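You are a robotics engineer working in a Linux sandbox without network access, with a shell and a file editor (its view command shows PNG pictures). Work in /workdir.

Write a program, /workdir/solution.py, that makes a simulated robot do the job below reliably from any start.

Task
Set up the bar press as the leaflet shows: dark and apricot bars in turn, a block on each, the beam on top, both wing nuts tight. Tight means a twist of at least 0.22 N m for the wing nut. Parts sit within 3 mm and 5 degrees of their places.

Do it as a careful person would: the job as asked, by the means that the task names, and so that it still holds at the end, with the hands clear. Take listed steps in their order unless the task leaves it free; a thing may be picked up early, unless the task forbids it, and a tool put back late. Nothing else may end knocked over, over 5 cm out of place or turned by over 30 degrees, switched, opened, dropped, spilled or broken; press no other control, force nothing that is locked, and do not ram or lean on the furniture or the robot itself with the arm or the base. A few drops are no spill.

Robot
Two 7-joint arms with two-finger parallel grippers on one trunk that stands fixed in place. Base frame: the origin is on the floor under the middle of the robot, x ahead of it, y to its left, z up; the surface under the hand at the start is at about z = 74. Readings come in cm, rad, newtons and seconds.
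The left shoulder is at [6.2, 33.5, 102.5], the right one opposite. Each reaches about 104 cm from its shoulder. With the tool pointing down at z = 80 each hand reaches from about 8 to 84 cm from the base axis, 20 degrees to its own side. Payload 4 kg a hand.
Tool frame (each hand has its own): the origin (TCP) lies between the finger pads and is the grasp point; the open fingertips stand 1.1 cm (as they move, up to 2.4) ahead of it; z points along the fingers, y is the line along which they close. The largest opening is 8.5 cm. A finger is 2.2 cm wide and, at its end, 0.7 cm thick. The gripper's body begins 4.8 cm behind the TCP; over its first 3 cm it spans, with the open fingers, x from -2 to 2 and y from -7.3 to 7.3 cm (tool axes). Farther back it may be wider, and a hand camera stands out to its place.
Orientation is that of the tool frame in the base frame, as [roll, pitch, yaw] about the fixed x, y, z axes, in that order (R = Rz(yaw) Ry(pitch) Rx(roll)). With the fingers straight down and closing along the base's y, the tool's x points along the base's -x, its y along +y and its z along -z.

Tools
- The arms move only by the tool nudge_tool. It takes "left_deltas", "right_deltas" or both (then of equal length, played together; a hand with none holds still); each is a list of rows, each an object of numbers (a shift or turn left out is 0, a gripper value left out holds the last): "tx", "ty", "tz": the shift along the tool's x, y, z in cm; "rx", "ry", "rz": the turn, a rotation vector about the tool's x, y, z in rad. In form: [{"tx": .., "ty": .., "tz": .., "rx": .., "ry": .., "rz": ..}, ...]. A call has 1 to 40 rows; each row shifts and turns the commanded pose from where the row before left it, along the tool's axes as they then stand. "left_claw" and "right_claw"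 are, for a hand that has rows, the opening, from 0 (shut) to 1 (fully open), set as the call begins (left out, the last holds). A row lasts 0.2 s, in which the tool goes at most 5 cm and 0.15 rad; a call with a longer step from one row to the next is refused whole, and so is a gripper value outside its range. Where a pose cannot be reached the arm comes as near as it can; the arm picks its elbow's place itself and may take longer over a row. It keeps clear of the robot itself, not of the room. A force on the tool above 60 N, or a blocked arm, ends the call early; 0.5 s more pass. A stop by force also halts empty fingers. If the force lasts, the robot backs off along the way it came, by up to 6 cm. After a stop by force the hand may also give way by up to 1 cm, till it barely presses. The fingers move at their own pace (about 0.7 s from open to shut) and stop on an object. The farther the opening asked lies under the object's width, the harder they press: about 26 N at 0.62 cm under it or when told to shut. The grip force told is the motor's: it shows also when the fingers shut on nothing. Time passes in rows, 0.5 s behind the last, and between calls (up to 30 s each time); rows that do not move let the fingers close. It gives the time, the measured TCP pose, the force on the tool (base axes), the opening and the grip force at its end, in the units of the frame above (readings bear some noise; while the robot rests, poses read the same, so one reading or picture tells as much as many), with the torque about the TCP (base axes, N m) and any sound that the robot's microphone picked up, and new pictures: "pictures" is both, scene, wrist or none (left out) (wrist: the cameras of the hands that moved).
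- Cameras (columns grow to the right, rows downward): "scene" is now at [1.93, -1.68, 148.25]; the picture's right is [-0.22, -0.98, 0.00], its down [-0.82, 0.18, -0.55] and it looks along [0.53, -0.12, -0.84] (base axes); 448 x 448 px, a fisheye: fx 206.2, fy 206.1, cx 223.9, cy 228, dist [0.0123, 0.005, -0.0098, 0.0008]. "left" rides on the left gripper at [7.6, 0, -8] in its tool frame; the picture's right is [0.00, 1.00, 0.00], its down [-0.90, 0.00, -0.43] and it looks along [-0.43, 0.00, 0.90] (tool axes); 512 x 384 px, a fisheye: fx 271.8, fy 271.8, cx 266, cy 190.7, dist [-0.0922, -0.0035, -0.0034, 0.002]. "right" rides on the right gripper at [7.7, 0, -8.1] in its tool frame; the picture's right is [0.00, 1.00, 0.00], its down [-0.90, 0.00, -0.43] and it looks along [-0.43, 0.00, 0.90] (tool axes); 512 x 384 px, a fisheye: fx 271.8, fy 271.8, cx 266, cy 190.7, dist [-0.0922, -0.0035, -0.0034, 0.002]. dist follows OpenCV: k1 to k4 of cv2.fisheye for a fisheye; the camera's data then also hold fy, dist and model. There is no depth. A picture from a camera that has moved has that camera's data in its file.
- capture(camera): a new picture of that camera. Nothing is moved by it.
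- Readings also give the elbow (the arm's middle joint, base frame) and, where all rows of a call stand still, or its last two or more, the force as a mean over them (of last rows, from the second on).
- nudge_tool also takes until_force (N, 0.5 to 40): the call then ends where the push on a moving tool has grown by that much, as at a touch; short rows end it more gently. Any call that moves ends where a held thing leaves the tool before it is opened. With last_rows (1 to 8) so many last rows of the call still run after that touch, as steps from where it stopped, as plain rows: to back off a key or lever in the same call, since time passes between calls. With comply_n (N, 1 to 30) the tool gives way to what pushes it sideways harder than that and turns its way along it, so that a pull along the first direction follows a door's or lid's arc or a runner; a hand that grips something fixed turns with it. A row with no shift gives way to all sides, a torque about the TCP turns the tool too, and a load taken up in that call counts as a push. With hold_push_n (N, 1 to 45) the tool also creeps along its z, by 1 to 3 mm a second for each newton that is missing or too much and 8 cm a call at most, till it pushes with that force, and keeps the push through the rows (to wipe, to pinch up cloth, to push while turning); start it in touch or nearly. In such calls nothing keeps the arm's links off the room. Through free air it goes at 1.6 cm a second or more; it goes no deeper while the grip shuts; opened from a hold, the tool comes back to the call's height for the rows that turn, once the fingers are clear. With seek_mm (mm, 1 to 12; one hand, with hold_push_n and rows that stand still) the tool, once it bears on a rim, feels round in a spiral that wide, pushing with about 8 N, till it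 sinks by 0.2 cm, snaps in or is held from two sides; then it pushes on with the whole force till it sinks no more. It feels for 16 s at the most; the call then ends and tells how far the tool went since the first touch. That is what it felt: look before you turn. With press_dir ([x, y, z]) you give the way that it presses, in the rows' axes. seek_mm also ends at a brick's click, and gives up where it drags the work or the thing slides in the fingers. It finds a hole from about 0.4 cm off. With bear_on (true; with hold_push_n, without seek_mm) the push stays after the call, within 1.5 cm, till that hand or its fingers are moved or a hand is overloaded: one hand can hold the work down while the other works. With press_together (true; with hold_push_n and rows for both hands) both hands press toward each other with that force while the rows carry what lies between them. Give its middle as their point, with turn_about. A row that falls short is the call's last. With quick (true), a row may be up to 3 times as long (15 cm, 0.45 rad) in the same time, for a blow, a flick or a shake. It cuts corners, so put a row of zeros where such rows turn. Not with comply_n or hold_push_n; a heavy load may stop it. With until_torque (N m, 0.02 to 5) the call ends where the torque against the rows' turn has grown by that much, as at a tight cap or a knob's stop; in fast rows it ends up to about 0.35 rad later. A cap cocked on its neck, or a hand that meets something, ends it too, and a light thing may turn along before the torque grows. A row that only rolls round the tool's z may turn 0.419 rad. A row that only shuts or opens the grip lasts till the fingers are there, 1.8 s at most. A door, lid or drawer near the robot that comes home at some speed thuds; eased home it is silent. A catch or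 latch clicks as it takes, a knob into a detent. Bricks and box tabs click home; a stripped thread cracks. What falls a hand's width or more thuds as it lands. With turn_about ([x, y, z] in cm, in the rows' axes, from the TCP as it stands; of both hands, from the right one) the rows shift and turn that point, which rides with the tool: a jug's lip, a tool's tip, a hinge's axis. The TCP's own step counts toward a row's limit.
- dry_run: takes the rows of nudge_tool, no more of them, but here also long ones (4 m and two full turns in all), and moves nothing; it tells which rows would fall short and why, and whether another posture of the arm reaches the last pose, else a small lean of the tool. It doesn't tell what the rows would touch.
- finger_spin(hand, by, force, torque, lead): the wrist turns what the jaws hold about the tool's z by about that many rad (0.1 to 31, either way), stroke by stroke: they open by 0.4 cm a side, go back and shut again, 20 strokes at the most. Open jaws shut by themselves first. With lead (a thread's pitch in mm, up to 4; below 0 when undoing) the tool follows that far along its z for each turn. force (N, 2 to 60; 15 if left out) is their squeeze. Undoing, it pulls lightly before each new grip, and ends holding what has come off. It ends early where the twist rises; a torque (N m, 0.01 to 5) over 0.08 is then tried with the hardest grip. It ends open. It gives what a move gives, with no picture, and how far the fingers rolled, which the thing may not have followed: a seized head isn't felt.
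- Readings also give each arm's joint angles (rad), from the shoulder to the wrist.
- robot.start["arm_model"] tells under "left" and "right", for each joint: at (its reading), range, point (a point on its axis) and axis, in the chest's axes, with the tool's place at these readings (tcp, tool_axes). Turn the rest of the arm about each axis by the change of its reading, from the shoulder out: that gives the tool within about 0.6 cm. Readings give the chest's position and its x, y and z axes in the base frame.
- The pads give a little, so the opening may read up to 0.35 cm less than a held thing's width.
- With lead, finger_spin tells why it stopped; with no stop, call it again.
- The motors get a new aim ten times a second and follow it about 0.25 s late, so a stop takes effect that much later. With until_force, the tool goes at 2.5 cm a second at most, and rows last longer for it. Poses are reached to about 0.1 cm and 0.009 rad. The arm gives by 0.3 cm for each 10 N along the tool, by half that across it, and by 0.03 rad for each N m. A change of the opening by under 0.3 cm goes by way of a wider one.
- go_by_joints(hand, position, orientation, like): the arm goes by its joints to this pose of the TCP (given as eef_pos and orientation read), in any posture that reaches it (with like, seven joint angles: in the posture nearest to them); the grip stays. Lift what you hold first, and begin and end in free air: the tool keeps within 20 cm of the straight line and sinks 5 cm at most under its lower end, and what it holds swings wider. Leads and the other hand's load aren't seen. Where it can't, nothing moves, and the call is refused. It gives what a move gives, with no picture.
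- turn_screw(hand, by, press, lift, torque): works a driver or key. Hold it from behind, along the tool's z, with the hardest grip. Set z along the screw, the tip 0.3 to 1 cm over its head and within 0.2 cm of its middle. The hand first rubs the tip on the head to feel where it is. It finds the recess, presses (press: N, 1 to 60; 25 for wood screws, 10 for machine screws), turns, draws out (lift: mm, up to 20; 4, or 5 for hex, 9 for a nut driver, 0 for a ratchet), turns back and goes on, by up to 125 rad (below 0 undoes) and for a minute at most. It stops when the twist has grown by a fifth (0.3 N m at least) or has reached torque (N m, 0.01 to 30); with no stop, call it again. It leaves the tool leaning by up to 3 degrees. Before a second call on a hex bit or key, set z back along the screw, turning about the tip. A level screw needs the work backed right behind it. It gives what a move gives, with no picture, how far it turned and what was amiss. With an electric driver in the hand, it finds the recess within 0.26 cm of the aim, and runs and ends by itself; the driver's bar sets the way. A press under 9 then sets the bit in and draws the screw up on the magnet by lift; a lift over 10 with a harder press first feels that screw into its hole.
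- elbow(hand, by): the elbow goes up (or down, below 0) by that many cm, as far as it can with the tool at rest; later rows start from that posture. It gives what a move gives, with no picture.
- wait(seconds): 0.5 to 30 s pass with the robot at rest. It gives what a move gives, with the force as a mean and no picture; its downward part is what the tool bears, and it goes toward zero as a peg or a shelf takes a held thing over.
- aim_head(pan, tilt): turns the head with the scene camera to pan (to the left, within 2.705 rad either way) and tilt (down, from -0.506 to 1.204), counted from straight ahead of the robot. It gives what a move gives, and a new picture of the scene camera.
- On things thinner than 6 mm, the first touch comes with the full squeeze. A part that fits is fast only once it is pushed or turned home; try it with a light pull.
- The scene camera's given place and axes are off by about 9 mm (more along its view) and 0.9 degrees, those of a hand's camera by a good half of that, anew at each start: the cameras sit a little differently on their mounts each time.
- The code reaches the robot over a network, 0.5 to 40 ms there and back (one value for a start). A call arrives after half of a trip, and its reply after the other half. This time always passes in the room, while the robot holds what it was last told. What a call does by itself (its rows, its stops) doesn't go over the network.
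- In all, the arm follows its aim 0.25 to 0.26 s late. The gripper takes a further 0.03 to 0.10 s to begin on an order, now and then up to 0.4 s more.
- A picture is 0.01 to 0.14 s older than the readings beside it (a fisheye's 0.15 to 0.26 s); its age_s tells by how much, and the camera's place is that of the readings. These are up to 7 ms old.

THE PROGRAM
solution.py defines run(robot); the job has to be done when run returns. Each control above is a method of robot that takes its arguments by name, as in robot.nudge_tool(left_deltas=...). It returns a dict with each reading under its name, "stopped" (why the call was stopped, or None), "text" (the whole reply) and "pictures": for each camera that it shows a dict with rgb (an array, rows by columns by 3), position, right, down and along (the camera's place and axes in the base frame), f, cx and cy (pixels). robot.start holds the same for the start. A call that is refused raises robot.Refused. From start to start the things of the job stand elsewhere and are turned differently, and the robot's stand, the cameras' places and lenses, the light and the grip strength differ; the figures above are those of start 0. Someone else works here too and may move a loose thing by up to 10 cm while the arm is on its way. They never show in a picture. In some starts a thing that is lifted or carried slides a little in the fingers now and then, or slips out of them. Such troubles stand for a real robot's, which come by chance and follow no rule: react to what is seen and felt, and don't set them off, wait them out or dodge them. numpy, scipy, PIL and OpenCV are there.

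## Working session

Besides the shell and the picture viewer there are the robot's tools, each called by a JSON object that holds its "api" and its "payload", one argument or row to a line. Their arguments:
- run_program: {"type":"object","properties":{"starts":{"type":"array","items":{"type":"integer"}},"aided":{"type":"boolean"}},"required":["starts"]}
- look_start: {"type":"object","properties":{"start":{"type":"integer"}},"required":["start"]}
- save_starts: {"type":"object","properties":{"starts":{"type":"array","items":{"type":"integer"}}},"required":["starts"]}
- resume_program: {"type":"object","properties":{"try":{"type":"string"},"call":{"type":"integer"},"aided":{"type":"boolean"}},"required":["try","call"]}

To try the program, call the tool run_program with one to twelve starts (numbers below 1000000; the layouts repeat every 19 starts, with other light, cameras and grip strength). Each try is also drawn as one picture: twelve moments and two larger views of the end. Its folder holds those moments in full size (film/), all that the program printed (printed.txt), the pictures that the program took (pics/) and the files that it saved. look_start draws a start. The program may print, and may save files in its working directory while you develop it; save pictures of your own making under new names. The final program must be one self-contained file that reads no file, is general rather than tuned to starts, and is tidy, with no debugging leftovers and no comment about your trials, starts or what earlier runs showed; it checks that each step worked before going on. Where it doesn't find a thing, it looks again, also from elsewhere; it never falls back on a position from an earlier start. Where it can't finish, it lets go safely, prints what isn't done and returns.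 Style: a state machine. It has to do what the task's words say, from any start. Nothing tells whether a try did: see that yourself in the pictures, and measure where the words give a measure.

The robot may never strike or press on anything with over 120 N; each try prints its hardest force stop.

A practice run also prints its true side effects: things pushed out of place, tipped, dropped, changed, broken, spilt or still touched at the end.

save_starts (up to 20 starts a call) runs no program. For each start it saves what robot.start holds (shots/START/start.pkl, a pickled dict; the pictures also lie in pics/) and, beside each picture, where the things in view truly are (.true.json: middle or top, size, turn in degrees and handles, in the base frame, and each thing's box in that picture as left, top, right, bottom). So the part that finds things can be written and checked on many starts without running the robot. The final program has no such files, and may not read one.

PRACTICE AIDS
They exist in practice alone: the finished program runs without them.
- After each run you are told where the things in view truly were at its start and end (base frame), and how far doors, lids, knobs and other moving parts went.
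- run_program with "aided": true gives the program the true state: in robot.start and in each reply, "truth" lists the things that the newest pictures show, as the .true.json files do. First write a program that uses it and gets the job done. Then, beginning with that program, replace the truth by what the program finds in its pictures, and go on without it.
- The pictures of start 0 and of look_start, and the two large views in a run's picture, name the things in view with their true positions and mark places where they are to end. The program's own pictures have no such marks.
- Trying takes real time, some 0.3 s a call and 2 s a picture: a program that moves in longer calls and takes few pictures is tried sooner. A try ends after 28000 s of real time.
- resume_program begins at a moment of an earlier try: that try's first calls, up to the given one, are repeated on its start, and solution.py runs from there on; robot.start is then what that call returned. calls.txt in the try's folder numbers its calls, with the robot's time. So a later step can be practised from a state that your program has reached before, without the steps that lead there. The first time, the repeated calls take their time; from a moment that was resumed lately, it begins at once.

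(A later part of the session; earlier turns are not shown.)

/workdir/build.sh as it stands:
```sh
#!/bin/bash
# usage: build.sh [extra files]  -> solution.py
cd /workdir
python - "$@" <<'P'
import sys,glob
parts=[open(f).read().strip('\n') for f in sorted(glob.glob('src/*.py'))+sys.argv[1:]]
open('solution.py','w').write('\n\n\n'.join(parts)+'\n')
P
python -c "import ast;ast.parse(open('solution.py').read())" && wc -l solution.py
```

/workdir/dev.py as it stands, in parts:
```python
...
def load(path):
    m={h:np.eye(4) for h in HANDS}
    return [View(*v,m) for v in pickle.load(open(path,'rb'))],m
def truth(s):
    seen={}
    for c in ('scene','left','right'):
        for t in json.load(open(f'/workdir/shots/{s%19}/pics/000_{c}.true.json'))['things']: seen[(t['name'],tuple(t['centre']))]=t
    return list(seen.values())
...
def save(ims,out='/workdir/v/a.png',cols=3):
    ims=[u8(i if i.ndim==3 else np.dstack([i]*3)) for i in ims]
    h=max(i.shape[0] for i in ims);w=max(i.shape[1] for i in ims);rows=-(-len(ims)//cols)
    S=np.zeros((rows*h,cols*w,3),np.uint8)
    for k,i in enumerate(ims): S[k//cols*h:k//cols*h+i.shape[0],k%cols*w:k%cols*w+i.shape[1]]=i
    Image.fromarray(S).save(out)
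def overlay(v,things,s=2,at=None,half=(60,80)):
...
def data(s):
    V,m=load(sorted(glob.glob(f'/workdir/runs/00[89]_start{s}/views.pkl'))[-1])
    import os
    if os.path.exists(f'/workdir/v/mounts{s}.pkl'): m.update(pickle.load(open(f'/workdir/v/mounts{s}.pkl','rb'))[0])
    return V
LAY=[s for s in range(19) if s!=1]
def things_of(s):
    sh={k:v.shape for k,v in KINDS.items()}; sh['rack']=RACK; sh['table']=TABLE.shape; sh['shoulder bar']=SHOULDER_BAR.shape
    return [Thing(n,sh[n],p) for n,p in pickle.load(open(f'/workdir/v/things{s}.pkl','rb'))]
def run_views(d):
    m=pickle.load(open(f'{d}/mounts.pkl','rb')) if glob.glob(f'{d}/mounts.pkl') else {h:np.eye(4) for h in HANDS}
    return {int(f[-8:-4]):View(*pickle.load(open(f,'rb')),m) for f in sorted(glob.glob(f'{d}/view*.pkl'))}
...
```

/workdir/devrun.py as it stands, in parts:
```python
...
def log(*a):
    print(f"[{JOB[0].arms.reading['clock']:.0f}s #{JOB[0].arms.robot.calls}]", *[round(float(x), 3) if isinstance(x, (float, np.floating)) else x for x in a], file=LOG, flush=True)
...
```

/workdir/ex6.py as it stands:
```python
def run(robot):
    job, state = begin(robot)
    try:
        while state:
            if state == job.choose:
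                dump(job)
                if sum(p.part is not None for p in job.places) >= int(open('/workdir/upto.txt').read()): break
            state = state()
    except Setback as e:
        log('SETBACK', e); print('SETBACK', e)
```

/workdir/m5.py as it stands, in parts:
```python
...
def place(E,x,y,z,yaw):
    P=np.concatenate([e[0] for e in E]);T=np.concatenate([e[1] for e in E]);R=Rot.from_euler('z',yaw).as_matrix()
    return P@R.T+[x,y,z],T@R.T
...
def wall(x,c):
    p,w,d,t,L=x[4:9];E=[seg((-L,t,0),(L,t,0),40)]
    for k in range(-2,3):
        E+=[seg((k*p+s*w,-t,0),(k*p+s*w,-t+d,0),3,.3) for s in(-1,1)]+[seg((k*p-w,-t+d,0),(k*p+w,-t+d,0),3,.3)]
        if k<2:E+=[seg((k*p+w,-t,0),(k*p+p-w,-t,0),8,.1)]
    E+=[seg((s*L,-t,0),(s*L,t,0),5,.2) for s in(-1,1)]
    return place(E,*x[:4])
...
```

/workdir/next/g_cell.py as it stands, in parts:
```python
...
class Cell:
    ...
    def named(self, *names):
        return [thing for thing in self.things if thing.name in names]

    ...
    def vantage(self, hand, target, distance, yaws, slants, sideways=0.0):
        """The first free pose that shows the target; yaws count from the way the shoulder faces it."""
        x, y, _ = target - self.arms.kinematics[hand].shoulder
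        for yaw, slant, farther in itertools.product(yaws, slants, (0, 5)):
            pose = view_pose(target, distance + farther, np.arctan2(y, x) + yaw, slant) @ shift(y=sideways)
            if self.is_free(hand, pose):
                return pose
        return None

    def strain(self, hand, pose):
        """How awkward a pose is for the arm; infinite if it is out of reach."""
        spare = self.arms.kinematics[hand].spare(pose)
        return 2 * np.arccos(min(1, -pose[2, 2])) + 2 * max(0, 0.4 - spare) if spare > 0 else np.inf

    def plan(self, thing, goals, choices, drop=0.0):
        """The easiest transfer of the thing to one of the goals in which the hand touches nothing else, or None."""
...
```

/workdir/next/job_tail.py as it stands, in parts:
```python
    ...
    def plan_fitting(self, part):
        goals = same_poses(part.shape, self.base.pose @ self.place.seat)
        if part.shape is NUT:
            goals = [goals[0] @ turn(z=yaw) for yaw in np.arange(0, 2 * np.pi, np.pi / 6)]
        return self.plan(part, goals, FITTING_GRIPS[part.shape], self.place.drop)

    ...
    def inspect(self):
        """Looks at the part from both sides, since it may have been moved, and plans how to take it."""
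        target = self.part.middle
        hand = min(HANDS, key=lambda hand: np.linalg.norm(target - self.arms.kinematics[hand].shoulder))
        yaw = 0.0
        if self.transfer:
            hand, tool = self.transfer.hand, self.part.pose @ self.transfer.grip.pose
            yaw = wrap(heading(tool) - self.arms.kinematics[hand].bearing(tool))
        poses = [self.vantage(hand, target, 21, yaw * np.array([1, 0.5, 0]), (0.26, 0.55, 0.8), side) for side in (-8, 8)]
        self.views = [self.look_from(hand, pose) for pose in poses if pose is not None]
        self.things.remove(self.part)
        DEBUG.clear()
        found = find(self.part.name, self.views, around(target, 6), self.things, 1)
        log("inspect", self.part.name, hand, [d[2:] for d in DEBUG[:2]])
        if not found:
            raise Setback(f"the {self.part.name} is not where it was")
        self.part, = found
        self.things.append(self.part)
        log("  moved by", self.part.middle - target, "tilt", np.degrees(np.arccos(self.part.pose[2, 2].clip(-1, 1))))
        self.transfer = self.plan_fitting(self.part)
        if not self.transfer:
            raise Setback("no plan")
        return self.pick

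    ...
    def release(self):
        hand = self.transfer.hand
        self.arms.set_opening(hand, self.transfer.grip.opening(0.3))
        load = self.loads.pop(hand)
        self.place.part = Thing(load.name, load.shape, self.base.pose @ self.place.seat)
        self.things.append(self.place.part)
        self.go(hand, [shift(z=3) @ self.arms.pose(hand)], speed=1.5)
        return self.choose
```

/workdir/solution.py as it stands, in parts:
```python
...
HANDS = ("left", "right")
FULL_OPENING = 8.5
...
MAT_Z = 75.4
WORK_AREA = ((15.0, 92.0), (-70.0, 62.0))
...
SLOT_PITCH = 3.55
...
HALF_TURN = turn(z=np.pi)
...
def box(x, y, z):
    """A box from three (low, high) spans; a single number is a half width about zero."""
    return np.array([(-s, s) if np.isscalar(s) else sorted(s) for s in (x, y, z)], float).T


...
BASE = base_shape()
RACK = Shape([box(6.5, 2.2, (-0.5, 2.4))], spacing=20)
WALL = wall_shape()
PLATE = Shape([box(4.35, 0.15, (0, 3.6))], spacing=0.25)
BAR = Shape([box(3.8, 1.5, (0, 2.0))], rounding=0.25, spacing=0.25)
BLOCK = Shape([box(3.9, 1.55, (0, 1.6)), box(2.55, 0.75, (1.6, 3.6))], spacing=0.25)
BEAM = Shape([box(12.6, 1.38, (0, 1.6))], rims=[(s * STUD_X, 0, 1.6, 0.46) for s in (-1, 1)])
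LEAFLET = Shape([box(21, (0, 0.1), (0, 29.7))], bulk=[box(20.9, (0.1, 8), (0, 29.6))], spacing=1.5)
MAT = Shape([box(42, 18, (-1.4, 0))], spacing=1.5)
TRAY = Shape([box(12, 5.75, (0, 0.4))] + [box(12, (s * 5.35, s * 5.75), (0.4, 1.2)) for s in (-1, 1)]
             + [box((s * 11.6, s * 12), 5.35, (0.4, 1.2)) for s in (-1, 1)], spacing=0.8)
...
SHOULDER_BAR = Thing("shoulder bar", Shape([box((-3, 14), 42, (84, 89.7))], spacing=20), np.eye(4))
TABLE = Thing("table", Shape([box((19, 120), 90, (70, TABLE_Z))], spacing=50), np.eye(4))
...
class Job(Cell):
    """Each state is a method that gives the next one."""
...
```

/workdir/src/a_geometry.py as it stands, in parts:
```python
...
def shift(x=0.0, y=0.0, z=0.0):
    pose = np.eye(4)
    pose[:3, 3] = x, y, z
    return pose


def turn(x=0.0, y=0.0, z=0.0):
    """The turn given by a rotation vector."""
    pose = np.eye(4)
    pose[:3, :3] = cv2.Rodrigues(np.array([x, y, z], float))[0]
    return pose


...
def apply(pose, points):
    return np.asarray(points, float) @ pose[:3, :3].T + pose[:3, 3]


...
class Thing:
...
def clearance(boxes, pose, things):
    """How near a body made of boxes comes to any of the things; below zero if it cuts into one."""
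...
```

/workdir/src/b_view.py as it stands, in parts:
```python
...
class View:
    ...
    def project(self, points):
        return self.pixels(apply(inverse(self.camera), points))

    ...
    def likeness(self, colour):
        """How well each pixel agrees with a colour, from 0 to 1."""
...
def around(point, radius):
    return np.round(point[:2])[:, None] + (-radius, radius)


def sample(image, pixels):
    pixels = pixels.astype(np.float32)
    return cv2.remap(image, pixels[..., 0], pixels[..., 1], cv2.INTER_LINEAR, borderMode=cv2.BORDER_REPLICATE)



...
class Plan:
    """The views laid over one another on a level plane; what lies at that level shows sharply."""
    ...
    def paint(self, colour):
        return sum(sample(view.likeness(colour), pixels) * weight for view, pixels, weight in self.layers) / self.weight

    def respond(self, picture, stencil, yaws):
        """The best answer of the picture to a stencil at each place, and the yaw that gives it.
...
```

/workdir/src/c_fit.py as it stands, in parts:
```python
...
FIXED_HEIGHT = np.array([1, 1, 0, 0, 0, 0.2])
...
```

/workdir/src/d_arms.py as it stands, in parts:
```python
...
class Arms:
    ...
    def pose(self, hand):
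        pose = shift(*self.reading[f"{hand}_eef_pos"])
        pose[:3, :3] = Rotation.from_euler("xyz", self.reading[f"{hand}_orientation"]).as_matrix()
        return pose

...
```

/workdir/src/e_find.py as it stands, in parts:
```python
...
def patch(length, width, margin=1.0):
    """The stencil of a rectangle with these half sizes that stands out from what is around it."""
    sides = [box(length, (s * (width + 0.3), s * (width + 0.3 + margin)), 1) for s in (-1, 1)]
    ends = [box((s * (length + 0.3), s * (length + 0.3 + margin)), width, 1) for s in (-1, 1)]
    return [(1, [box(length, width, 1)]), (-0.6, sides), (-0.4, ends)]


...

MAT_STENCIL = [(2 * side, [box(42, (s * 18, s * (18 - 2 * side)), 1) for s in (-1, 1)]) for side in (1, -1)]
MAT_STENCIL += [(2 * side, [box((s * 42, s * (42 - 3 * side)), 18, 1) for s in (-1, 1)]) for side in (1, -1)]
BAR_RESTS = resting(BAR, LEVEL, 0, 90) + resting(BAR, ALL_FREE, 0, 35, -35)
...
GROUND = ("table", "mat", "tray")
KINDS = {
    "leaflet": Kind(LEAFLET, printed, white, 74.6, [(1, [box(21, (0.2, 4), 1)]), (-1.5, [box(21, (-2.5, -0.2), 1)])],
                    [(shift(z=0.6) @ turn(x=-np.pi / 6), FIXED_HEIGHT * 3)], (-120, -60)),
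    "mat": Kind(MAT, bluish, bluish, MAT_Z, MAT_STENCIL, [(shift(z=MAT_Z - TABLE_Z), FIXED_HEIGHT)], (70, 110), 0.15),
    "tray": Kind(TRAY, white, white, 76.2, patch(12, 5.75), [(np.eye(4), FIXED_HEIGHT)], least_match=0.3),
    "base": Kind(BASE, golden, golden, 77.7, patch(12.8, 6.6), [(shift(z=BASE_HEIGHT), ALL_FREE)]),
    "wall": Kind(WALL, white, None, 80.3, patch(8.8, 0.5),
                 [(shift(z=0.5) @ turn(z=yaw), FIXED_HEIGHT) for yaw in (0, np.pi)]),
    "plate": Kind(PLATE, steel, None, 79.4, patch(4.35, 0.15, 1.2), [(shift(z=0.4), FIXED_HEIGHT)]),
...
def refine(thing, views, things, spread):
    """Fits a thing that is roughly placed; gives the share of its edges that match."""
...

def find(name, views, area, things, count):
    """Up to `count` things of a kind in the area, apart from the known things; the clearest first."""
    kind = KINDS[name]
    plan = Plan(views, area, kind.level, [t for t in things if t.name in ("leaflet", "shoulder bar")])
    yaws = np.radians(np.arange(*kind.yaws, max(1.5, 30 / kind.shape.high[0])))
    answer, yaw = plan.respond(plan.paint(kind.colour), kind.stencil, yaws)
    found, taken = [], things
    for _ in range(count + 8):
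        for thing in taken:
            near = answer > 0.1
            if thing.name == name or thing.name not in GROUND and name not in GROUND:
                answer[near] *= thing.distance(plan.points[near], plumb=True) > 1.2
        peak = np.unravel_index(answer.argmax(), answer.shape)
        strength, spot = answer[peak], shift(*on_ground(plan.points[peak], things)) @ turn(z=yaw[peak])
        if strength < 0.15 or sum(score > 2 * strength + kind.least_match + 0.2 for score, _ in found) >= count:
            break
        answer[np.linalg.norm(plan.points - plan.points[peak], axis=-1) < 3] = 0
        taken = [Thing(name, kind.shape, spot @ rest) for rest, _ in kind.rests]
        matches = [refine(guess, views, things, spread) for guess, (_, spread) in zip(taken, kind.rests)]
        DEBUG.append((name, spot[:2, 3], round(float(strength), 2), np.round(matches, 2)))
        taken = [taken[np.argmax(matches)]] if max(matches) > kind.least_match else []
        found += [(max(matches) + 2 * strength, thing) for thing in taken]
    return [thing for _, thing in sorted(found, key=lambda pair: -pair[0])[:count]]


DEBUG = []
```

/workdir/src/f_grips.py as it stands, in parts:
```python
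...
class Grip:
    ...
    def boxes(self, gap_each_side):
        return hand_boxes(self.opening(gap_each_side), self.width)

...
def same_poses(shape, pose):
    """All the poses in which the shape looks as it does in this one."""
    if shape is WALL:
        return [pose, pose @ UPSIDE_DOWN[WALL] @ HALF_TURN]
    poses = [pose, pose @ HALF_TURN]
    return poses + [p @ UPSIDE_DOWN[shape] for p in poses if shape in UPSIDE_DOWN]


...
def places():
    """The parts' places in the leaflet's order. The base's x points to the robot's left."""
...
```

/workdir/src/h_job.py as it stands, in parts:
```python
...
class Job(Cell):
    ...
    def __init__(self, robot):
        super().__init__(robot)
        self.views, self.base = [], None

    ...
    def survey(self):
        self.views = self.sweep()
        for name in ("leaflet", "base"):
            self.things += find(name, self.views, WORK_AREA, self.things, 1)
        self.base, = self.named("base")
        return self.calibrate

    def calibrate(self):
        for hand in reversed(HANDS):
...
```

View /workdir/start0/pics/000_scene.png

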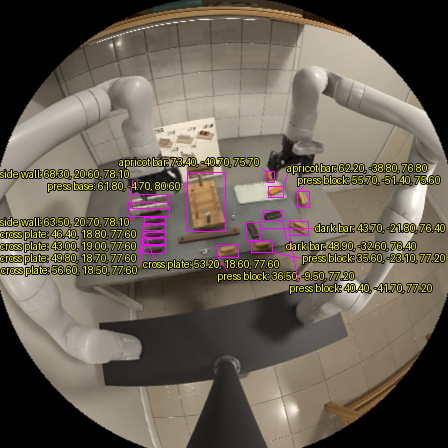

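```bash
cd /workdir && cp next/g_cell.py src/g_cell.py && cat >> src/g_cell.py <<'E'


def claw(hand, opening):
    return {} if opening is None else {f"{hand}_claw": float(np.clip(opening / FULL_OPENING, 0, 1))}
E
python - <<'E'
s=open('src/h_job.py').read()
s=s.replace("self.views, self.base = [], None","self.views, self.base, self.places = [], None, places()")
s=s.replace("""        self.base, = self.named("base")
""","""        self.base, = self.named("base")
        if self.base.pose[1, 0] < 0:
            self.base.pose = self.base.pose @ HALF_TURN
""")
s=s.replace("""found])
        return None
""","""found])
        return self.choose
""")
s+=open('next/job_tail.py').read()
open('src/h_job.py','w').write(s)
E
rm -r next; echo 7 > upto.txt; ./build.sh devrun.py ex6.py
cat > t4.py <<'E'
exec(open('/workdir/dev.py').read())
ims=[]
for s in (0,2,8,15,3,5):
    V=data(s)
    p=Plan(V,WORK_AREA,MAT_Z,[SHOULDER_BAR])
    ims.append(cv2.resize(p.paint(bluish)[::-1,::-1]*255,None,fx=1,fy=1))
save(ims,cols=2)
E
OMP_NUM_THREADS=1 python t4.py; python - <<'E'
exec(open('/workdir/dev.py').read())
for s in range(19):
    T=truth(s)
    print(s,[(t['name'],t['centre'],t.get('turn')) for t in T if t['name'] in('press base',)], len(T))
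print(T[0])
E
```

```text
1217 solution.py
0 [('press base', [61.8, -4.7, 80.6], None)] 16
1 [('press base', [68.2, -7.4, 80.7], None)] 16
2 [('press base', [56.8, 11.0, 80.7], None)] 16
3 [('press base', [51.8, 6.0, 80.7], None)] 16
4 [('press base', [60.0, 3.2, 80.7], None)] 16
5 [('press base', [39.8, 3.3, 80.7], None)] 16
6 [('press base', [46.1, 2.6, 80.7], None)] 16
7 [('press base', [59.4, 5.8, 80.7], None)] 16
8 [('press base', [41.8, 6.0, 80.7], None)] 16
9 [('press base', [56.8, 1.0, 80.7], None)] 16
10 [('press base', [46.8, 5.5, 80.7], None)] 16
11 [('press base', [63.1, 0.2, 80.7], None)] 16
12 [('press base', [51.3, 6.4, 80.6], None)] 16
13 [('press base', [56.8, 1.0, 80.7], None)] 16
14 [('press base', [51.8, -9.0, 80.7], None)] 16
15 [('press base', [46.8, -4.0, 80.7], None)] 16
16 [('press base', [46.8, 6.0, 80.7], None)] 16
17 [('press base', [46.8, 2.1, 80.7], None)] 16
18 [('press base', [56.8, -4.0, 80.7], None)] 16
{'name': 'press base', 'centre': [56.8, -4.0, 80.7], 'size': [25.6, 13.2, 10.5], 'yaw': -90.0, 'tilt': 0, 'foot_top_z': [75.4, 85.9], 'box': [336, 157, 473, 237]}
```

View /workdir/v/a.png

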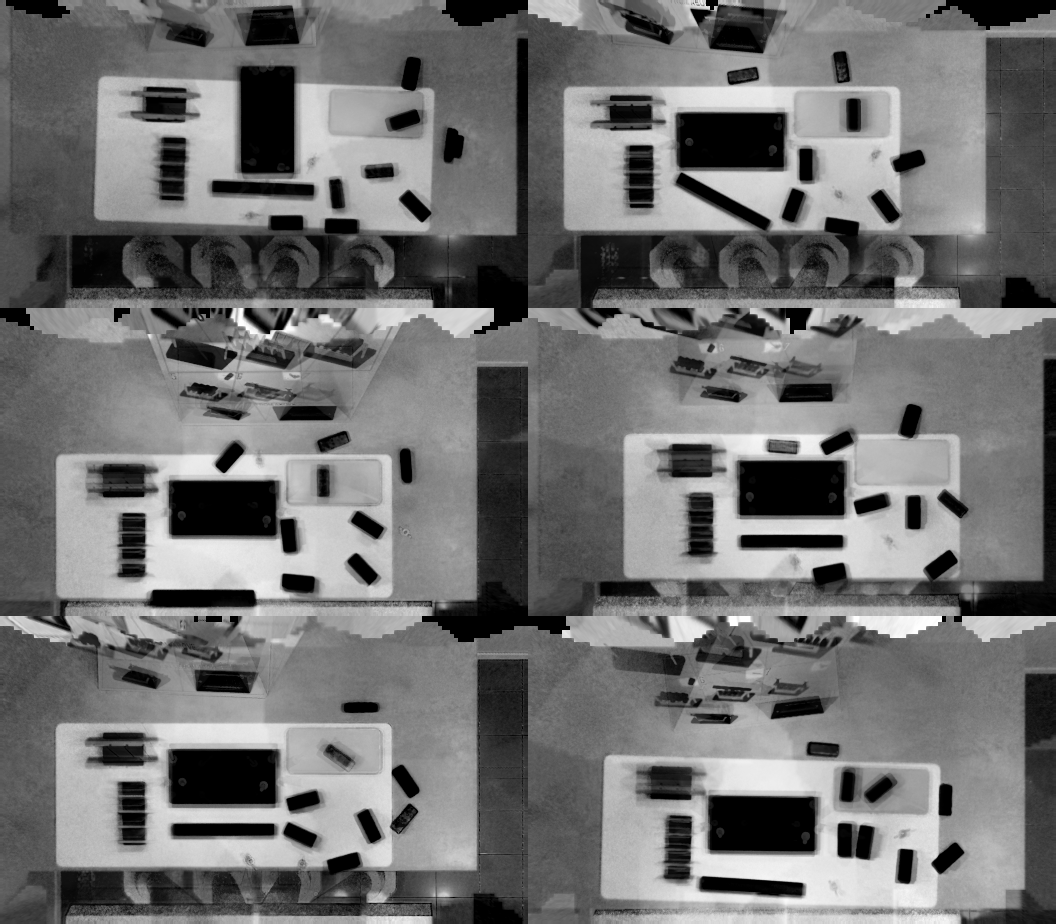

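```bash
cd /workdir && cat > t4.py <<'E'
exec(open('/workdir/dev.py').read())
for s in (0,2,8,15,3,5):
    V=data(s); DEBUG.clear()
    T=[t for t in things_of(s) if t.name in('leaflet','base','table','shoulder bar')]
    m=find('mat',V,WORK_AREA,T,1)
    print(s,DEBUG,m[0].pose[:2,3])
E
OMP_NUM_THREADS=1 python t4.py
```

```text
0 [('mat', array([ 52.62, -25.88]), 0.96, array([0.38]))] [ 52.54 -26.3 ]
2 [('mat', array([ 52.12, -10.88]), 1.07, array([0.49]))] [ 52.34 -11.19]
8 [('mat', array([ 38.12, -15.88]), 1.03, array([0.21]))] [ 37.73 -16.74]
15 [('mat', array([ 42.38, -25.38]), 0.99, array([0.43]))] [ 42.17 -26.36]
3 [('mat', array([47.12,  5.88]), 1.24, array([0.62]))] [47.06  6.16]
5 [('mat', array([38.12,  1.38]), 1.12, array([0.55]))] [38.03  1.42]
```

{"api": "run_program", "payload": {
  "starts": [3],
  "aided": true
}}

```text
start 3: the program ran to its end; ended at 115 s after 43 calls; force stops 0; side effects: none; picture: runs/012_start3/film.png
truly, at the start (base frame, cm): press base middle [51.8, 6.0, 80.7], turned -90.0 degrees; side wall middle [56.4, 31.0, 78.1], turned -90.0 degrees; side wall middle [61.2, 31.0, 78.1], turned -90.0 degrees; cross plate middle [36.0, 28.5, 77.6], turned -90.0 degrees; cross plate middle [39.4, 28.5, 77.6], turned -90.0 degrees; cross plate middle [42.8, 28.5, 77.6], turned -90.0 degrees; cross plate middle [46.2, 28.5, 77.6], turned -90.0 degrees; cross plate middle [49.6, 28.5, 77.6], turned -90.0 degrees; dark bar middle [57.1, -22.5, 76.8], turned 145.0 degrees; press block middle [37.5, -13.0, 77.2], turned 155.0 degrees; apricot bar middle [69.1, -28.2, 75.5], turned 36.0 degrees; press block middle [30.5, -24.0, 77.2], turned -165.0 degrees; dark bar middle [41.3, -39.1, 75.7], turned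 -131.0 degrees; press block middle [45.9, -13.7, 77.2], turned 15.0 degrees; apricot bar middle [50.7, -39.5, 75.0], turned -56.0 degrees; press block middle [39.5, -30.4, 77.2], turned 116.0 degrees
truly, at the end (base frame, cm): press base middle [51.8, 6.0, 80.7], turned -90.0 degrees; side wall middle [56.4, 31.0, 78.1], turned -90.0 degrees; side wall middle [61.2, 31.0, 78.1], turned -90.0 degrees; cross plate middle [36.0, 28.5, 77.6], turned -90.0 degrees; cross plate middle [39.4, 28.5, 77.6], turned -90.0 degrees; cross plate middle [42.8, 28.5, 77.6], turned -90.0 degrees; cross plate middle [46.2, 28.5, 77.6], turned -90.0 degrees; cross plate middle [49.6, 28.5, 77.6], turned -90.0 degrees; dark bar middle [57.1, -22.5, 76.8], turned 145.0 degrees; press block middle [37.5, -13.0, 77.2], turned 155.0 degrees; apricot bar middle [69.1, -28.2, 75.5], turned 36.0 degrees; press block middle [30.5, -24.0, 77.2], turned -165.0 degrees; dark bar middle [41.3, -39.1, 75.7], turned -131.0 degrees; press block middle [45.9, -13.7, 77.2], turned 15.0 degrees; apricot bar middle [50.7, -39.5, 75.0], turned -56.0 degrees; press block middle [39.5, -30.4, 77.2], turned 116.0 degrees
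SETBACK the wall is not where it was
```

```bash
cd /workdir && cat runs/012_start3/log.txt; ls runs/012_start3; cat runs/012_start3/calls.txt | tail -15 | cut -c1-200
```

```text
[76s #37] calibrated 0.949 [51.7   6.01 77.83] 1.57
[76s #37] wall [[61.1, 31.0, 78.1], [56.3, 31.0, 78.1]]
[76s #37] plate [[42.7, 28.5, 77.6], [46.1, 28.5, 77.6], [39.3, 28.5, 77.6], [49.5, 28.6, 77.6], [35.8, 28.6, 77.6]]
[76s #37] beam [[38.7, 6.0, 76.2]]
[76s #37] apricot bar [[50.6, -39.5, 75.0], [69.0, -28.2, 75.6]]
[76s #37] block [[45.8, -13.7, 77.2], [37.4, -13.0, 77.2], [30.4, -24.0, 77.2], [39.4, -30.4, 77.2]]
[76s #37] dark bar [[57.0, -22.6, 76.9], [41.2, -39.1, 75.7]]
[76s #37] nut [[31.1, -0.2, 76.5], [30.3, -13.6, 76.4]]
[115s #43] inspect wall left [(0.17, array([0.14, 0.14])), (0.16, array([0.11, 0.09]))]
[115s #43] SETBACK the wall is not where it was
calls.txt
film
film.png
log.txt
mounts.pkl
pics
printed.txt
solution.py
state0037.pkl
view0004.pkl
view0005.pkl
view0008.pkl
view0009.pkl
view0012.pkl
view0013.pkl
view0016.pkl
view0017.pkl
view0021.pkl
view0024.pkl
view0027.pkl
view0031.pkl
view0034.pkl
view0037.pkl
view0040.pkl
view0043.pkl
29 64.0 s nudge_tool
30 65.0 s wait
31 65.0 s capture
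32 69.7 s nudge_tool
33 70.7 s wait
34 70.7 s capture
35 75.1 s nudge_tool
36 76.1 s wait
37 76.1 s capture
38 111.1 s nudge_tool
39 112.1 s wait
40 112.1 s capture
41 114.1 s nudge_tool
42 115.1 s wait
43 115.1 s capture
```

```bash
cd /workdir && cat >> dev.py <<'E'
SHAPES = dict(BASE=BASE, WALL=WALL, PLATE=PLATE, BAR=BAR, BLOCK=BLOCK, BEAM=BEAM, NUT=NUT, MAT=MAT, TRAY=TRAY, LEAFLET=LEAFLET, RACK=RACK, TABLE=TABLE.shape, SB=SHOULDER_BAR.shape)
def state_things(d,n=None):
    f=sorted(glob.glob(f'{d}/state*.pkl')); f=f[-1] if n is None else f'{d}/state{n:04d}.pkl'
    return [Thing(a,SHAPES[s],p) for a,s,p in pickle.load(open(f,'rb'))['things']]
E
cat > t4.py <<'E'
exec(open('/workdir/dev.py').read())
d='runs/012_start3'; V=run_views(d); T=state_things(d)
save([overlay(V[k],[t for t in T if t.name in('wall',)],s=1) for k in (40,43)]+[V[k].likeness(white)*255 for k in (40,43)],cols=2)
E
python t4.py
```

```text
(no output)
```

View /workdir/v/a.png

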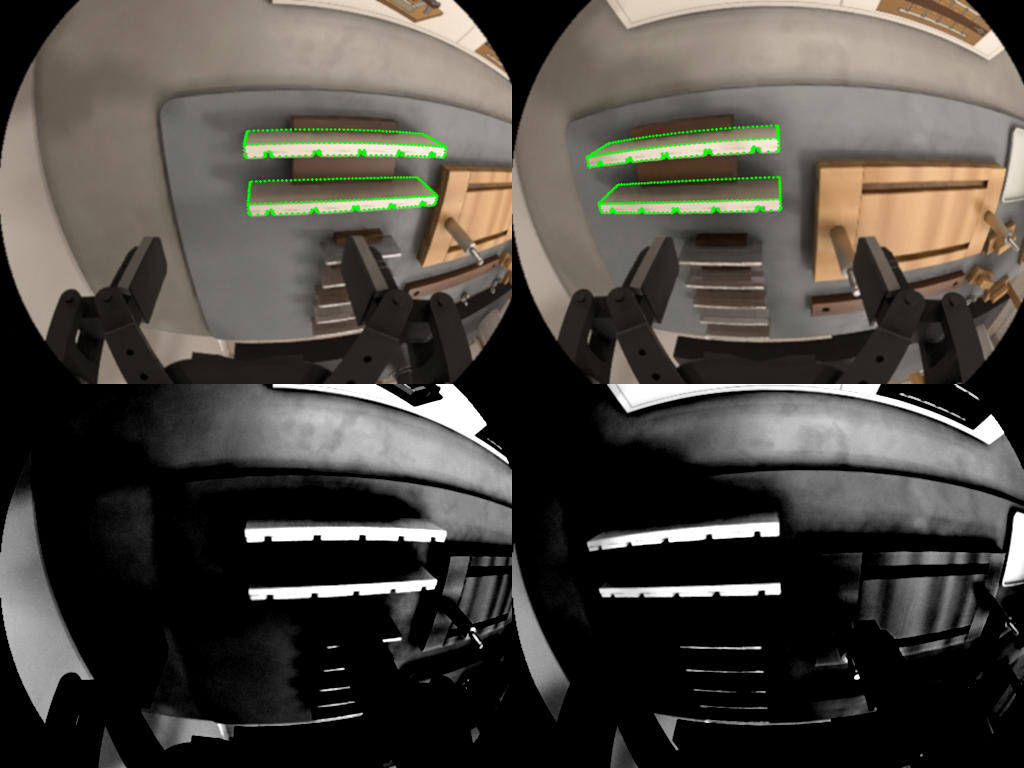

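```bash
cd /workdir && cat > t4.py <<'E'
exec(open('/workdir/dev.py').read())
ims=[]
for s in (0,2,8,3):
    V=data(s)
    T=[t for t in things_of(s) if t.name in('leaflet','shoulder bar')]
    p=Plan(V,WORK_AREA,MAT_Z,T); k=KINDS['mat']
    a,y=p.respond(p.paint(bluish),k.stencil,np.radians(np.arange(70,110,1.5)))
    ims+= [p.paint(bluish)[::-1,::-1]*255, a[::-1,::-1]*200]
save(ims,cols=2)
E
OMP_NUM_THREADS=1 python t4.py
```

```text
(no output)
```

View /workdir/v/a.png

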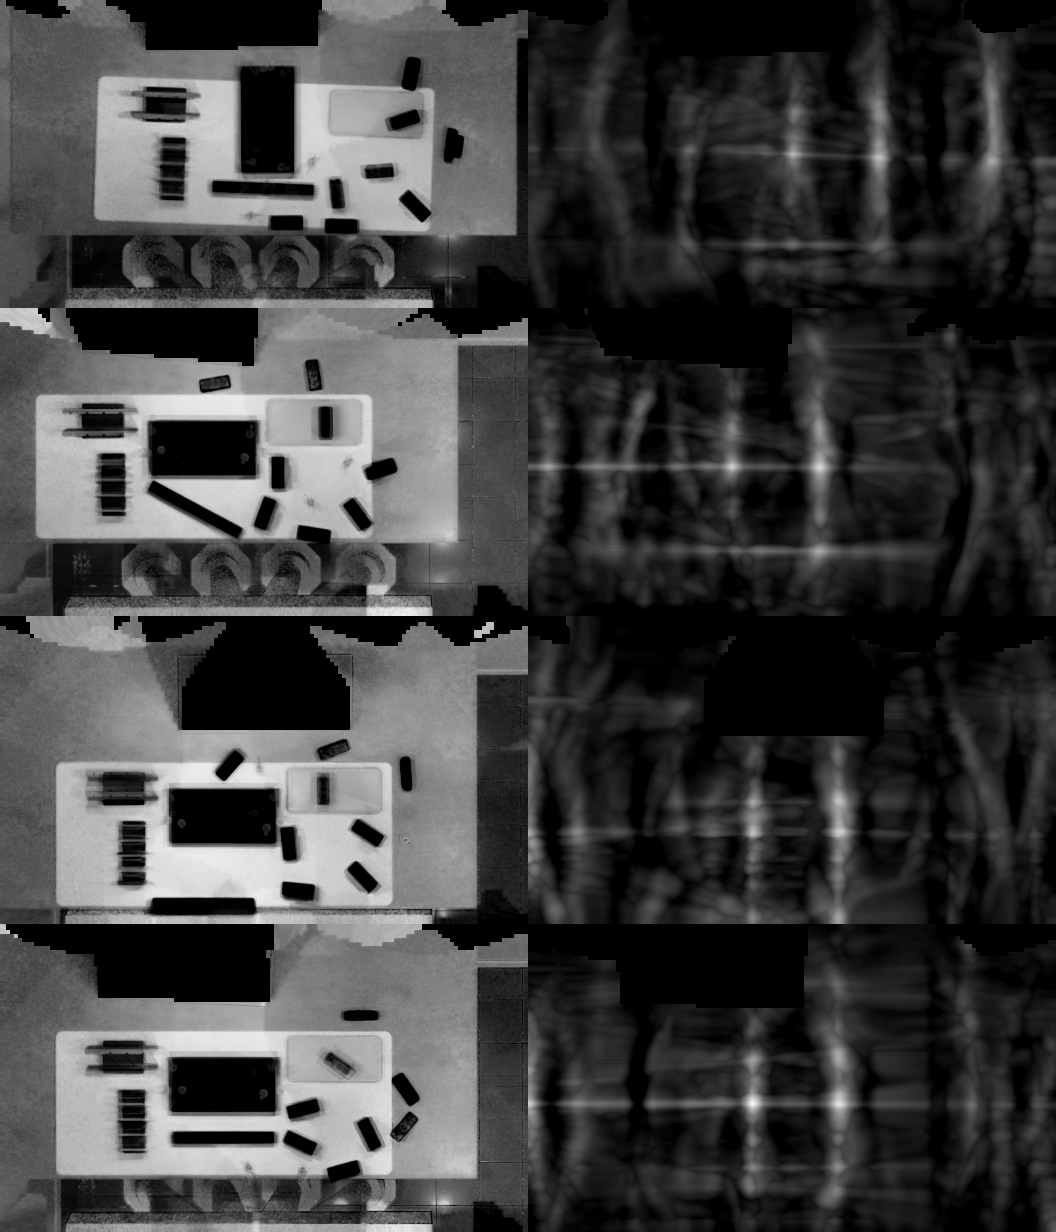

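```bash
cd /workdir && python - <<'E'
s=open('src/e_find.py').read()
s=s.replace("""MAT_STENCIL += [(2 * side, [box((s * 42, s * (42 - 3 * side)), 18, 1) for s in (-1, 1)]) for side in (1, -1)]""",
"""MAT_STENCIL += [(2 * side, [box((s * 42, s * (42 - depth * side)), 18, 1) for s in (-1, 1)])
                for side in (1, -1) for depth in (3, 18)]""")
s=s.replace("""thing.name == name or thing.name not in GROUND and name not in GROUND:""","""thing.name == name or thing.name not in (*GROUND, "rack") and name not in GROUND:""")
open('src/e_find.py','w').write(s)
E
cat > t4.py <<'E'
exec(open('/workdir/dev.py').read())
for s in LAY:
    V=data(s); DEBUG.clear()
    T=[t for t in things_of(s) if t.name in('leaflet','base','table','shoulder bar')]
    m=find('mat',V,WORK_AREA,T,1)
    print(s,DEBUG,m[0].pose[:2,3], [t.pose[:2,3]-m[0].pose[:2,3] for t in things_of(s) if t.name=='tray'])
E
OMP_NUM_THREADS=1 python t4.py
```

```text
0 [('mat', array([53.38, -4.12]), 1.32, array([0.57]))] [53.47 -4.15] [array([ 10.  , -27.92])]
2 [('mat', array([ 52.12, -11.12]), 1.39, array([0.49]))] [ 52.34 -11.19] [array([11.03, -5.3 ])]
3 [('mat', array([47.12,  5.88]), 1.59, array([0.62]))] [47.06  6.16] [array([ 11.11, -27.65])]
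4 [('mat', array([52.12, -4.12]), 1.58, array([0.63]))] [52.35 -4.05] [array([ 10.97, -27.59])]
5 [('mat', array([38.12,  1.38]), 1.49, array([0.55]))] [38.03  1.42] [array([ 10.29, -27.71])]
6 [('mat', array([41.62,  2.38]), 1.63, array([0.55]))] [41.42  2.58] [array([ 10.89, -27.65])]
7 [('mat', array([ 56.12, -10.62]), 1.43, array([0.21]))] [ 56.26 -10.33] [array([ 7.21, -5.11])]
8 [('mat', array([ 38.12, -16.12]), 1.52, array([0.22]))] [ 37.72 -16.74] [array([10.64, -4.73])]
9 [('mat', array([52.12,  0.88]), 1.64, array([0.64]))] [52.18  0.95] [array([ 11.12, -27.56])]
10 [('mat', array([42.38,  5.38]), 1.31, array([0.31]))] [41.65  5.67] [array([ 12.27, -27.46])]
11 [('mat', array([57.38,  1.38]), 1.81, array([0.52]))] [57.41  1.36] [array([ 11.33, -27.46])]
12 [('mat', array([42.12,  0.88]), 1.63, array([0.45]))] [42.09  0.87] [array([ 11.07, -27.28])]
13 [('mat', array([52.38,  0.88]), 1.62, array([0.64]))] [52.25  0.99] [array([ 11.14, -27.54])]
14 [('mat', array([47.38, -9.12]), 1.56, array([0.54]))] [47.19 -9.07] [array([ 11.14, -27.52])]
15 [('mat', array([42.38, -3.88]), 1.25, array([0.43]))] [42.38 -4.08] [array([ 11.09, -27.51])]
16 [('mat', array([42.12,  5.88]), 1.38, array([0.31]))] [41.97  6.11] [array([ 11.23, -27.67])]
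17 [('mat', array([42.38,  1.88]), 1.7, array([0.37]))] [42.29  2.09] [array([ 11.29, -27.44])]
18 [('mat', array([52.12, -3.88]), 1.57, array([0.68]))] [52.19 -3.92] [array([ 11.14, -27.51])]
```

```bash
cd /workdir && python - <<'E'
s=open('src/e_find.py').read()
s=s.replace("""MAT_STENCIL += [(2 * side, [box((s * 42, s * (42 - depth * side)), 18, 1) for s in (-1, 1)])
                for side in (1, -1) for depth in (3, 18)]""","""MAT_STENCIL += [(2 * side, [box((s * 42, s * (42 - 3 * side)), 18, 1) for s in (-1, 1)]) for side in (1, -1)]""")
s=s.replace("""    answer, yaw = plan.respond(plan.paint(kind.colour), kind.stencil, yaws)
""","""    picture = plan.paint(kind.colour)
    if name == "mat":  # paint over what lies on it
        picture = cv2.morphologyEx(picture, cv2.MORPH_CLOSE, np.ones((45, 45)))
    answer, yaw = plan.respond(picture, kind.stencil, yaws)
""")
open('src/e_find.py','w').write(s)
E
OMP_NUM_THREADS=1 python t4.py
```

```text
0 [('mat', array([53.38, -4.12]), 0.95, array([0.57]))] [53.47 -4.15] [array([ 10.  , -27.92])]
2 [('mat', array([52.38, 11.12]), 0.96, array([0.55]))] [52.25 11.1 ] [array([ 11.12, -27.59])]
3 [('mat', array([47.12,  5.88]), 0.95, array([0.62]))] [47.06  6.16] [array([ 11.11, -27.65])]
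4 [('mat', array([52.38, -4.12]), 0.94, array([0.63]))] [52.35 -4.05] [array([ 10.97, -27.59])]
5 [('mat', array([15.12,  1.62]), 0.79, array([0.19]))] [14.38  1.71] [array([ 33.94, -28.  ])]
6 [('mat', array([41.62,  2.62]), 0.73, array([0.55]))] [41.42  2.58] [array([ 10.89, -27.65])]
7 [('mat', array([51.88, 11.62]), 0.86, array([0.54]))] [51.78 11.97] [array([ 11.69, -27.42])]
8 [('mat', array([45.62,  5.88]), 0.74, array([0.16])), ('mat', array([16.38,  5.88]), 0.7, array([0.24]))] [16.39  5.89] [array([ 31.97, -27.36])]
9 [('mat', array([52.38,  0.88]), 1.0, array([0.64]))] [52.17  0.95] [array([ 11.12, -27.56])]
10 [('mat', array([42.62,  5.38]), 0.73, array([0.31]))] [41.65  5.65] [array([ 12.27, -27.45])]
11 [('mat', array([57.38,  1.38]), 1.03, array([0.52]))] [57.41  1.36] [array([ 11.33, -27.46])]
12 [('mat', array([42.38,  0.88]), 0.69, array([0.46]))] [42.09  0.86] [array([ 11.06, -27.28])]
13 [('mat', array([52.38,  0.88]), 1.0, array([0.64]))] [52.25  0.99] [array([ 11.14, -27.54])]
14 [('mat', array([47.38, -9.12]), 0.97, array([0.54]))] [47.19 -9.07] [array([ 11.14, -27.52])]
15 [('mat', array([42.62, -3.88]), 0.73, array([0.42]))] [42.38 -4.11] [array([ 11.09, -27.48])]
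16 [('mat', array([42.38,  5.88]), 0.72, array([0.31]))] [41.96  5.98] [array([ 11.24, -27.54])]
17 [('mat', array([42.62,  1.88]), 0.78, array([0.41]))] [42.24  2.07] [array([ 11.33, -27.43])]
18 [('mat', array([52.38, -3.88]), 1.0, array([0.68]))] [52.19 -3.92] [array([ 11.14, -27.51])]
```

```bash
cd /workdir && python - <<'E'
s=open('src/e_find.py').read()
s=s.replace("""[(2 * side, [box(42, (s * 18, s * (18 - 2 * side)), 1) for s in (-1, 1)]) for side in (1, -1)]""","""[(2 * side, [box(42, (-18, 2 * side - 18), 1)]) for side in (1, -1)]""")
open('src/e_find.py','w').write(s)
E
OMP_NUM_THREADS=1 python t4.py
```

```text
0 [('mat', array([53.38, -4.12]), 0.91, array([0.57]))] [53.47 -4.15] [array([ 10.  , -27.92])]
2 [('mat', array([52.38, 11.12]), 0.89, array([0.55]))] [52.25 11.1 ] [array([ 11.12, -27.59])]
3 [('mat', array([54.62,  5.88]), 0.95, array([0.18]))] [55.09  5.45] [array([  3.09, -26.94])]
4 [('mat', array([52.38, -4.12]), 0.81, array([0.63]))] [52.35 -4.05] [array([ 10.97, -27.59])]
5 [('mat', array([47.62,  1.62]), 0.91, array([0.09])), ('mat', array([ 49.62, -19.88]), 0.89, array([0.19]))] [ 50.94 -19.86] [array([-2.62, -6.43])]
6 [('mat', array([48.88,  2.62]), 0.97, array([0.14])), ('mat', array([ 50.88, -20.12]), 0.93, array([0.25]))] [ 51.25 -19.51] [array([ 1.06, -5.55])]
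7 [('mat', array([51.88, 11.62]), 0.84, array([0.54]))] [51.78 11.97] [array([ 11.69, -27.42])]
8 [('mat', array([45.62,  5.88]), 1.05, array([0.16]))] [46.23  6.08] [array([  2.13, -27.54])]
9 [('mat', array([52.38,  0.88]), 0.97, array([0.64]))] [52.17  0.95] [array([ 11.12, -27.56])]
10 [('mat', array([50.62,  5.38]), 0.95, array([0.13])), ('mat', array([42.38,  5.38]), 0.89, array([0.31]))] [41.65  5.67] [array([ 12.27, -27.46])]
11 [('mat', array([64.38,  1.38]), 0.95, array([0.3]))] [64.98  1.29] [array([  3.76, -27.4 ])]
12 [('mat', array([52.62,  1.12]), 0.95, array([0.28]))] [52.89  1.43] [array([  0.26, -27.85])]
13 [('mat', array([52.38,  0.88]), 0.94, array([0.64]))] [52.25  0.99] [array([ 11.14, -27.54])]
14 [('mat', array([50.62, -9.12]), 1.01, array([0.17]))] [51.31 -9.1 ] [array([  7.01, -27.49])]
15 [('mat', array([49.88, -3.88]), 1.03, array([0.17]))] [50.91 -4.17] [array([  2.56, -27.42])]
16 [('mat', array([49.88,  5.88]), 0.99, array([0.19]))] [52.13  6.08] [array([  1.06, -27.64])]
17 [('mat', array([50.38,  1.88]), 0.93, array([0.2]))] [50.71  1.81] [array([  2.87, -27.16])]
18 [('mat', array([52.38, -3.88]), 0.96, array([0.68]))] [52.19 -3.92] [array([ 11.14, -27.51])]
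```

```bash
cd /workdir && python - <<'E'
s=open('src/e_find.py').read()
s=s.replace("""[(2 * side, [box(42, (-18, 2 * side - 18), 1)]) for side in (1, -1)]""","""[(2 * side, [box(42, (s * 18, s * (18 - 2 * side)), 1) for s in (-1, 1)]) for side in (1, -1)]""")
s=s.replace("""cv2.morphologyEx(picture, cv2.MORPH_CLOSE, np.ones((45, 45)))""","""cv2.morphologyEx(np.maximum(picture, np.median(picture)), cv2.MORPH_CLOSE, np.ones((65, 65)))""")
open('src/e_find.py','w').write(s)
E
OMP_NUM_THREADS=1 python t4.py
```

```text
0 [('mat', array([53.38, -4.12]), 0.92, array([0.57]))] [53.47 -4.15] [array([ 10.  , -27.92])]
2 [('mat', array([52.38, 11.12]), 0.85, array([0.55]))] [52.25 11.1 ] [array([ 11.12, -27.59])]
3 [('mat', array([47.12,  5.88]), 0.79, array([0.62]))] [47.06  6.16] [array([ 11.11, -27.65])]
4 [('mat', array([52.38, -3.88]), 0.97, array([0.63]))] [52.35 -4.05] [array([ 10.97, -27.59])]
5 [('mat', array([38.12,  1.38]), 0.6, array([0.55]))] [38.03  1.42] [array([ 10.29, -27.71])]
6 [('mat', array([41.62,  2.62]), 0.69, array([0.55]))] [41.42  2.58] [array([ 10.89, -27.65])]
7 [('mat', array([51.88, 11.62]), 0.68, array([0.54]))] [51.78 11.97] [array([ 11.69, -27.42])]
8 [('mat', array([37.38,  5.88]), 0.59, array([0.46]))] [37.02  6.03] [array([ 11.34, -27.5 ])]
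9 [('mat', array([52.38,  0.88]), 0.91, array([0.64]))] [52.17  0.95] [array([ 11.12, -27.56])]
10 [('mat', array([42.62,  5.38]), 0.69, array([0.31]))] [41.65  5.65] [array([ 12.27, -27.45])]
11 [('mat', array([57.38,  1.38]), 0.95, array([0.52]))] [57.41  1.36] [array([ 11.33, -27.46])]
12 [('mat', array([42.38,  0.88]), 0.69, array([0.46]))] [42.09  0.86] [array([ 11.06, -27.28])]
13 [('mat', array([52.38,  0.88]), 0.92, array([0.64]))] [52.25  0.99] [array([ 11.14, -27.54])]
14 [('mat', array([47.38, -9.12]), 0.8, array([0.54]))] [47.19 -9.07] [array([ 11.14, -27.52])]
15 [('mat', array([42.38, -3.88]), 0.7, array([0.43]))] [42.38 -4.08] [array([ 11.09, -27.51])]
16 [('mat', array([42.38,  5.88]), 0.69, array([0.31]))] [41.96  5.98] [array([ 11.24, -27.54])]
17 [('mat', array([42.62,  1.88]), 0.71, array([0.41]))] [42.24  2.07] [array([ 11.33, -27.43])]
18 [('mat', array([52.38, -3.88]), 0.93, array([0.68]))] [52.19 -3.92] [array([ 11.14, -27.51])]
```

```bash
cd /workdir && python - <<'E'
s=open('src/e_find.py').read()
s=s.replace("""def find(name, views""",'''def turn_slots_right(wall, views):
    """The outline of a wall does not tell which side the slots are on; the dark notches on top do."""
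    notches = [(k * SLOT_PITCH, -0.3, WALL.high[2]) for k in range(-2, 3)]
    wall.pose = min(wall.pose, wall.pose @ HALF_TURN, key=lambda pose: sum(
        sample(view.likeness(white), view.project(apply(pose, notches))[None]).sum() for view in views))


def find(name, views''')
s=s.replace("""                 [(shift(z=0.5) @ turn(z=yaw), FIXED_HEIGHT) for yaw in (0, np.pi)]),""","""                 [(shift(z=0.5), FIXED_HEIGHT)]),""")
s=s.replace("""patch(8.8, 0.5),
                 [""","patch(8.8, 0.5), [")
open('src/e_find.py','w').write(s)
s=open('src/h_job.py').read()
s=s.replace("around(target, 6), self.things, 1)","around(target, self.part.shape.high[0] + 5), self.things, 1)")
s=s.replace("""        self.things.append(self.part)
        log("  moved""","""        self.things.append(self.part)
        if self.part.shape is WALL:
            turn_slots_right(self.part, self.views)
            refine(self.part, self.views, self.things, FIXED_HEIGHT)
        log("  moved""")
open('src/h_job.py','w').write(s)
E
./build.sh devrun.py ex6.py; echo /workdir/runs/012_start3/state0037.pkl > resume.txt
```

```text
1229 solution.py
```

{"api": "resume_program", "payload": {
  "try": "012_start3",
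  "call": 37,
  "aided": true
}}

```text
start 3: the program ran to its end; ended at 85 s after 6 calls; force stops 0; side effects: none; picture: runs/013_start3/film.png
truly, at the start (base frame, cm): press base middle [51.8, 6.0, 80.7], turned -90.0 degrees; side wall middle [56.4, 31.0, 78.1], turned -90.0 degrees; side wall middle [61.2, 31.0, 78.1], turned -90.0 degrees; cross plate middle [36.0, 28.5, 77.6], turned -90.0 degrees; cross plate middle [39.4, 28.5, 77.6], turned -90.0 degrees; cross plate middle [42.8, 28.5, 77.6], turned -90.0 degrees; cross plate middle [46.2, 28.5, 77.6], turned -90.0 degrees; cross plate middle [49.6, 28.5, 77.6], turned -90.0 degrees; dark bar middle [57.1, -22.5, 76.8], turned 145.0 degrees; press block middle [37.5, -13.0, 77.2], turned 155.0 degrees; apricot bar middle [69.1, -28.2, 75.5], turned 36.0 degrees; press block middle [30.5, -24.0, 77.2], turned -165.0 degrees; dark bar middle [41.3, -39.1, 75.7], turned -131.0 degrees; press block middle [45.9, -13.7, 77.2], turned 15.0 degrees; apricot bar middle [50.7, -39.5, 75.0], turned -56.0 degrees; press block middle [39.5, -30.4, 77.2], turned 116.0 degrees
truly, at the end (base frame, cm): press base middle [51.8, 6.0, 80.7], turned -90.0 degrees; side wall middle [56.4, 31.0, 78.1], turned -90.0 degrees; side wall middle [61.2, 31.0, 78.1], turned -90.0 degrees; cross plate middle [36.0, 28.5, 77.6], turned -90.0 degrees; cross plate middle [39.4, 28.5, 77.6], turned -90.0 degrees; cross plate middle [42.8, 28.5, 77.6], turned -90.0 degrees; cross plate middle [46.2, 28.5, 77.6], turned -90.0 degrees; cross plate middle [49.6, 28.5, 77.6], turned -90.0 degrees; dark bar middle [57.1, -22.5, 76.8], turned 145.0 degrees; press block middle [37.5, -13.0, 77.2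], turned 155.0 degrees; apricot bar middle [69.1, -28.2, 75.5], turned 36.0 degrees; press block middle [30.5, -24.0, 77.2], turned -165.0 degrees; dark bar middle [41.3, -39.1, 75.7], turned -131.0 degrees; press block middle [45.9, -13.7, 77.2], turned 15.0 degrees; apricot bar middle [50.7, -39.5, 75.0], turned -56.0 degrees; press block middle [39.5, -30.4, 77.2], turned 116.0 degrees
SETBACK no plan
```

```bash
cd /workdir && cat runs/013_start3/log.txt; cat >> dev.py <<'E'
def job_of(d,n=None):
    f=sorted(glob.glob(f'{d}/state*.pkl')); f=f[-1] if n is None else f'{d}/state{n:04d}.pkl'
    D=pickle.load(open(f,'rb'))
    class R: start=D['start']
    job=Job(R); job.things=[Thing(a,SHAPES[s],p) for a,s,p in D['things']]; job.base,=job.named('base'); job.area=D['area']
    for p,i in zip(job.places,D['parts']): p.part=None if i is None else job.things[i]
    return job
def log(*a): print(*a)
E
cat > t4.py <<'E'
exec(open('/workdir/dev.py').read())
job=job_of('runs/012_start3'); job.place=job.places[0]
for w in job.named('wall'):
    t0=time.time(); p=job.plan_fitting(w); print(w.pose, p and (p.hand,p.cost,p.grip.pose), time.time()-t0)
    g=FITTING_GRIPS[WALL][0]
    for t in job.things: 
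        c=clearance(g.boxes(.45),w.pose@g.pose,[t])
        if c<3: print(t.name,c)
    for goal in same_poses(WALL,job.base.pose@job.place.seat):
        print([job.strain(h,shift(z=4)@goal@g.pose) for h in HANDS], clearance(g.boxes(.25),goal@g.pose,[job.base]))
E
python t4.py
```

```text
[86s #43] inspect wall left [(0.8, array([0.6]))]
[86s #43]   moved by [-0.06 -0.01  0.  ] tilt 0.0
[86s #43] SETBACK no plan
[[ 0.    1.    0.   61.11]
 [-1.    0.    0.   31.01]
 [ 0.    0.    1.   75.9 ]
 [ 0.    0.    0.    1.  ]] None 0.41103482246398926
wall 0.44999999999999574
wall 2.0512479871233964
rack 0.10000000000000009
rack 0.9067772731953283
[np.float64(0.002941254055667038), np.float64(0.002941254055667038)] 1.6999999999999886
[inf, inf] -0.6500000000000115
[[-0.    1.    0.   56.31]
 [-1.   -0.    0.   31.01]
 [ 0.    0.    1.   75.9 ]
 [ 0.    0.    0.    1.  ]] None 0.4286024570465088
wall 2.0512407260525904
wall 0.44999999999999574
rack 0.9067700564138825
rack 0.10000000000000009
rack 2.9018579560812325
[np.float64(0.002941254055667038), np.float64(0.002941254055667038)] 1.6999999999999886
[inf, inf] -0.6500000000000115
```

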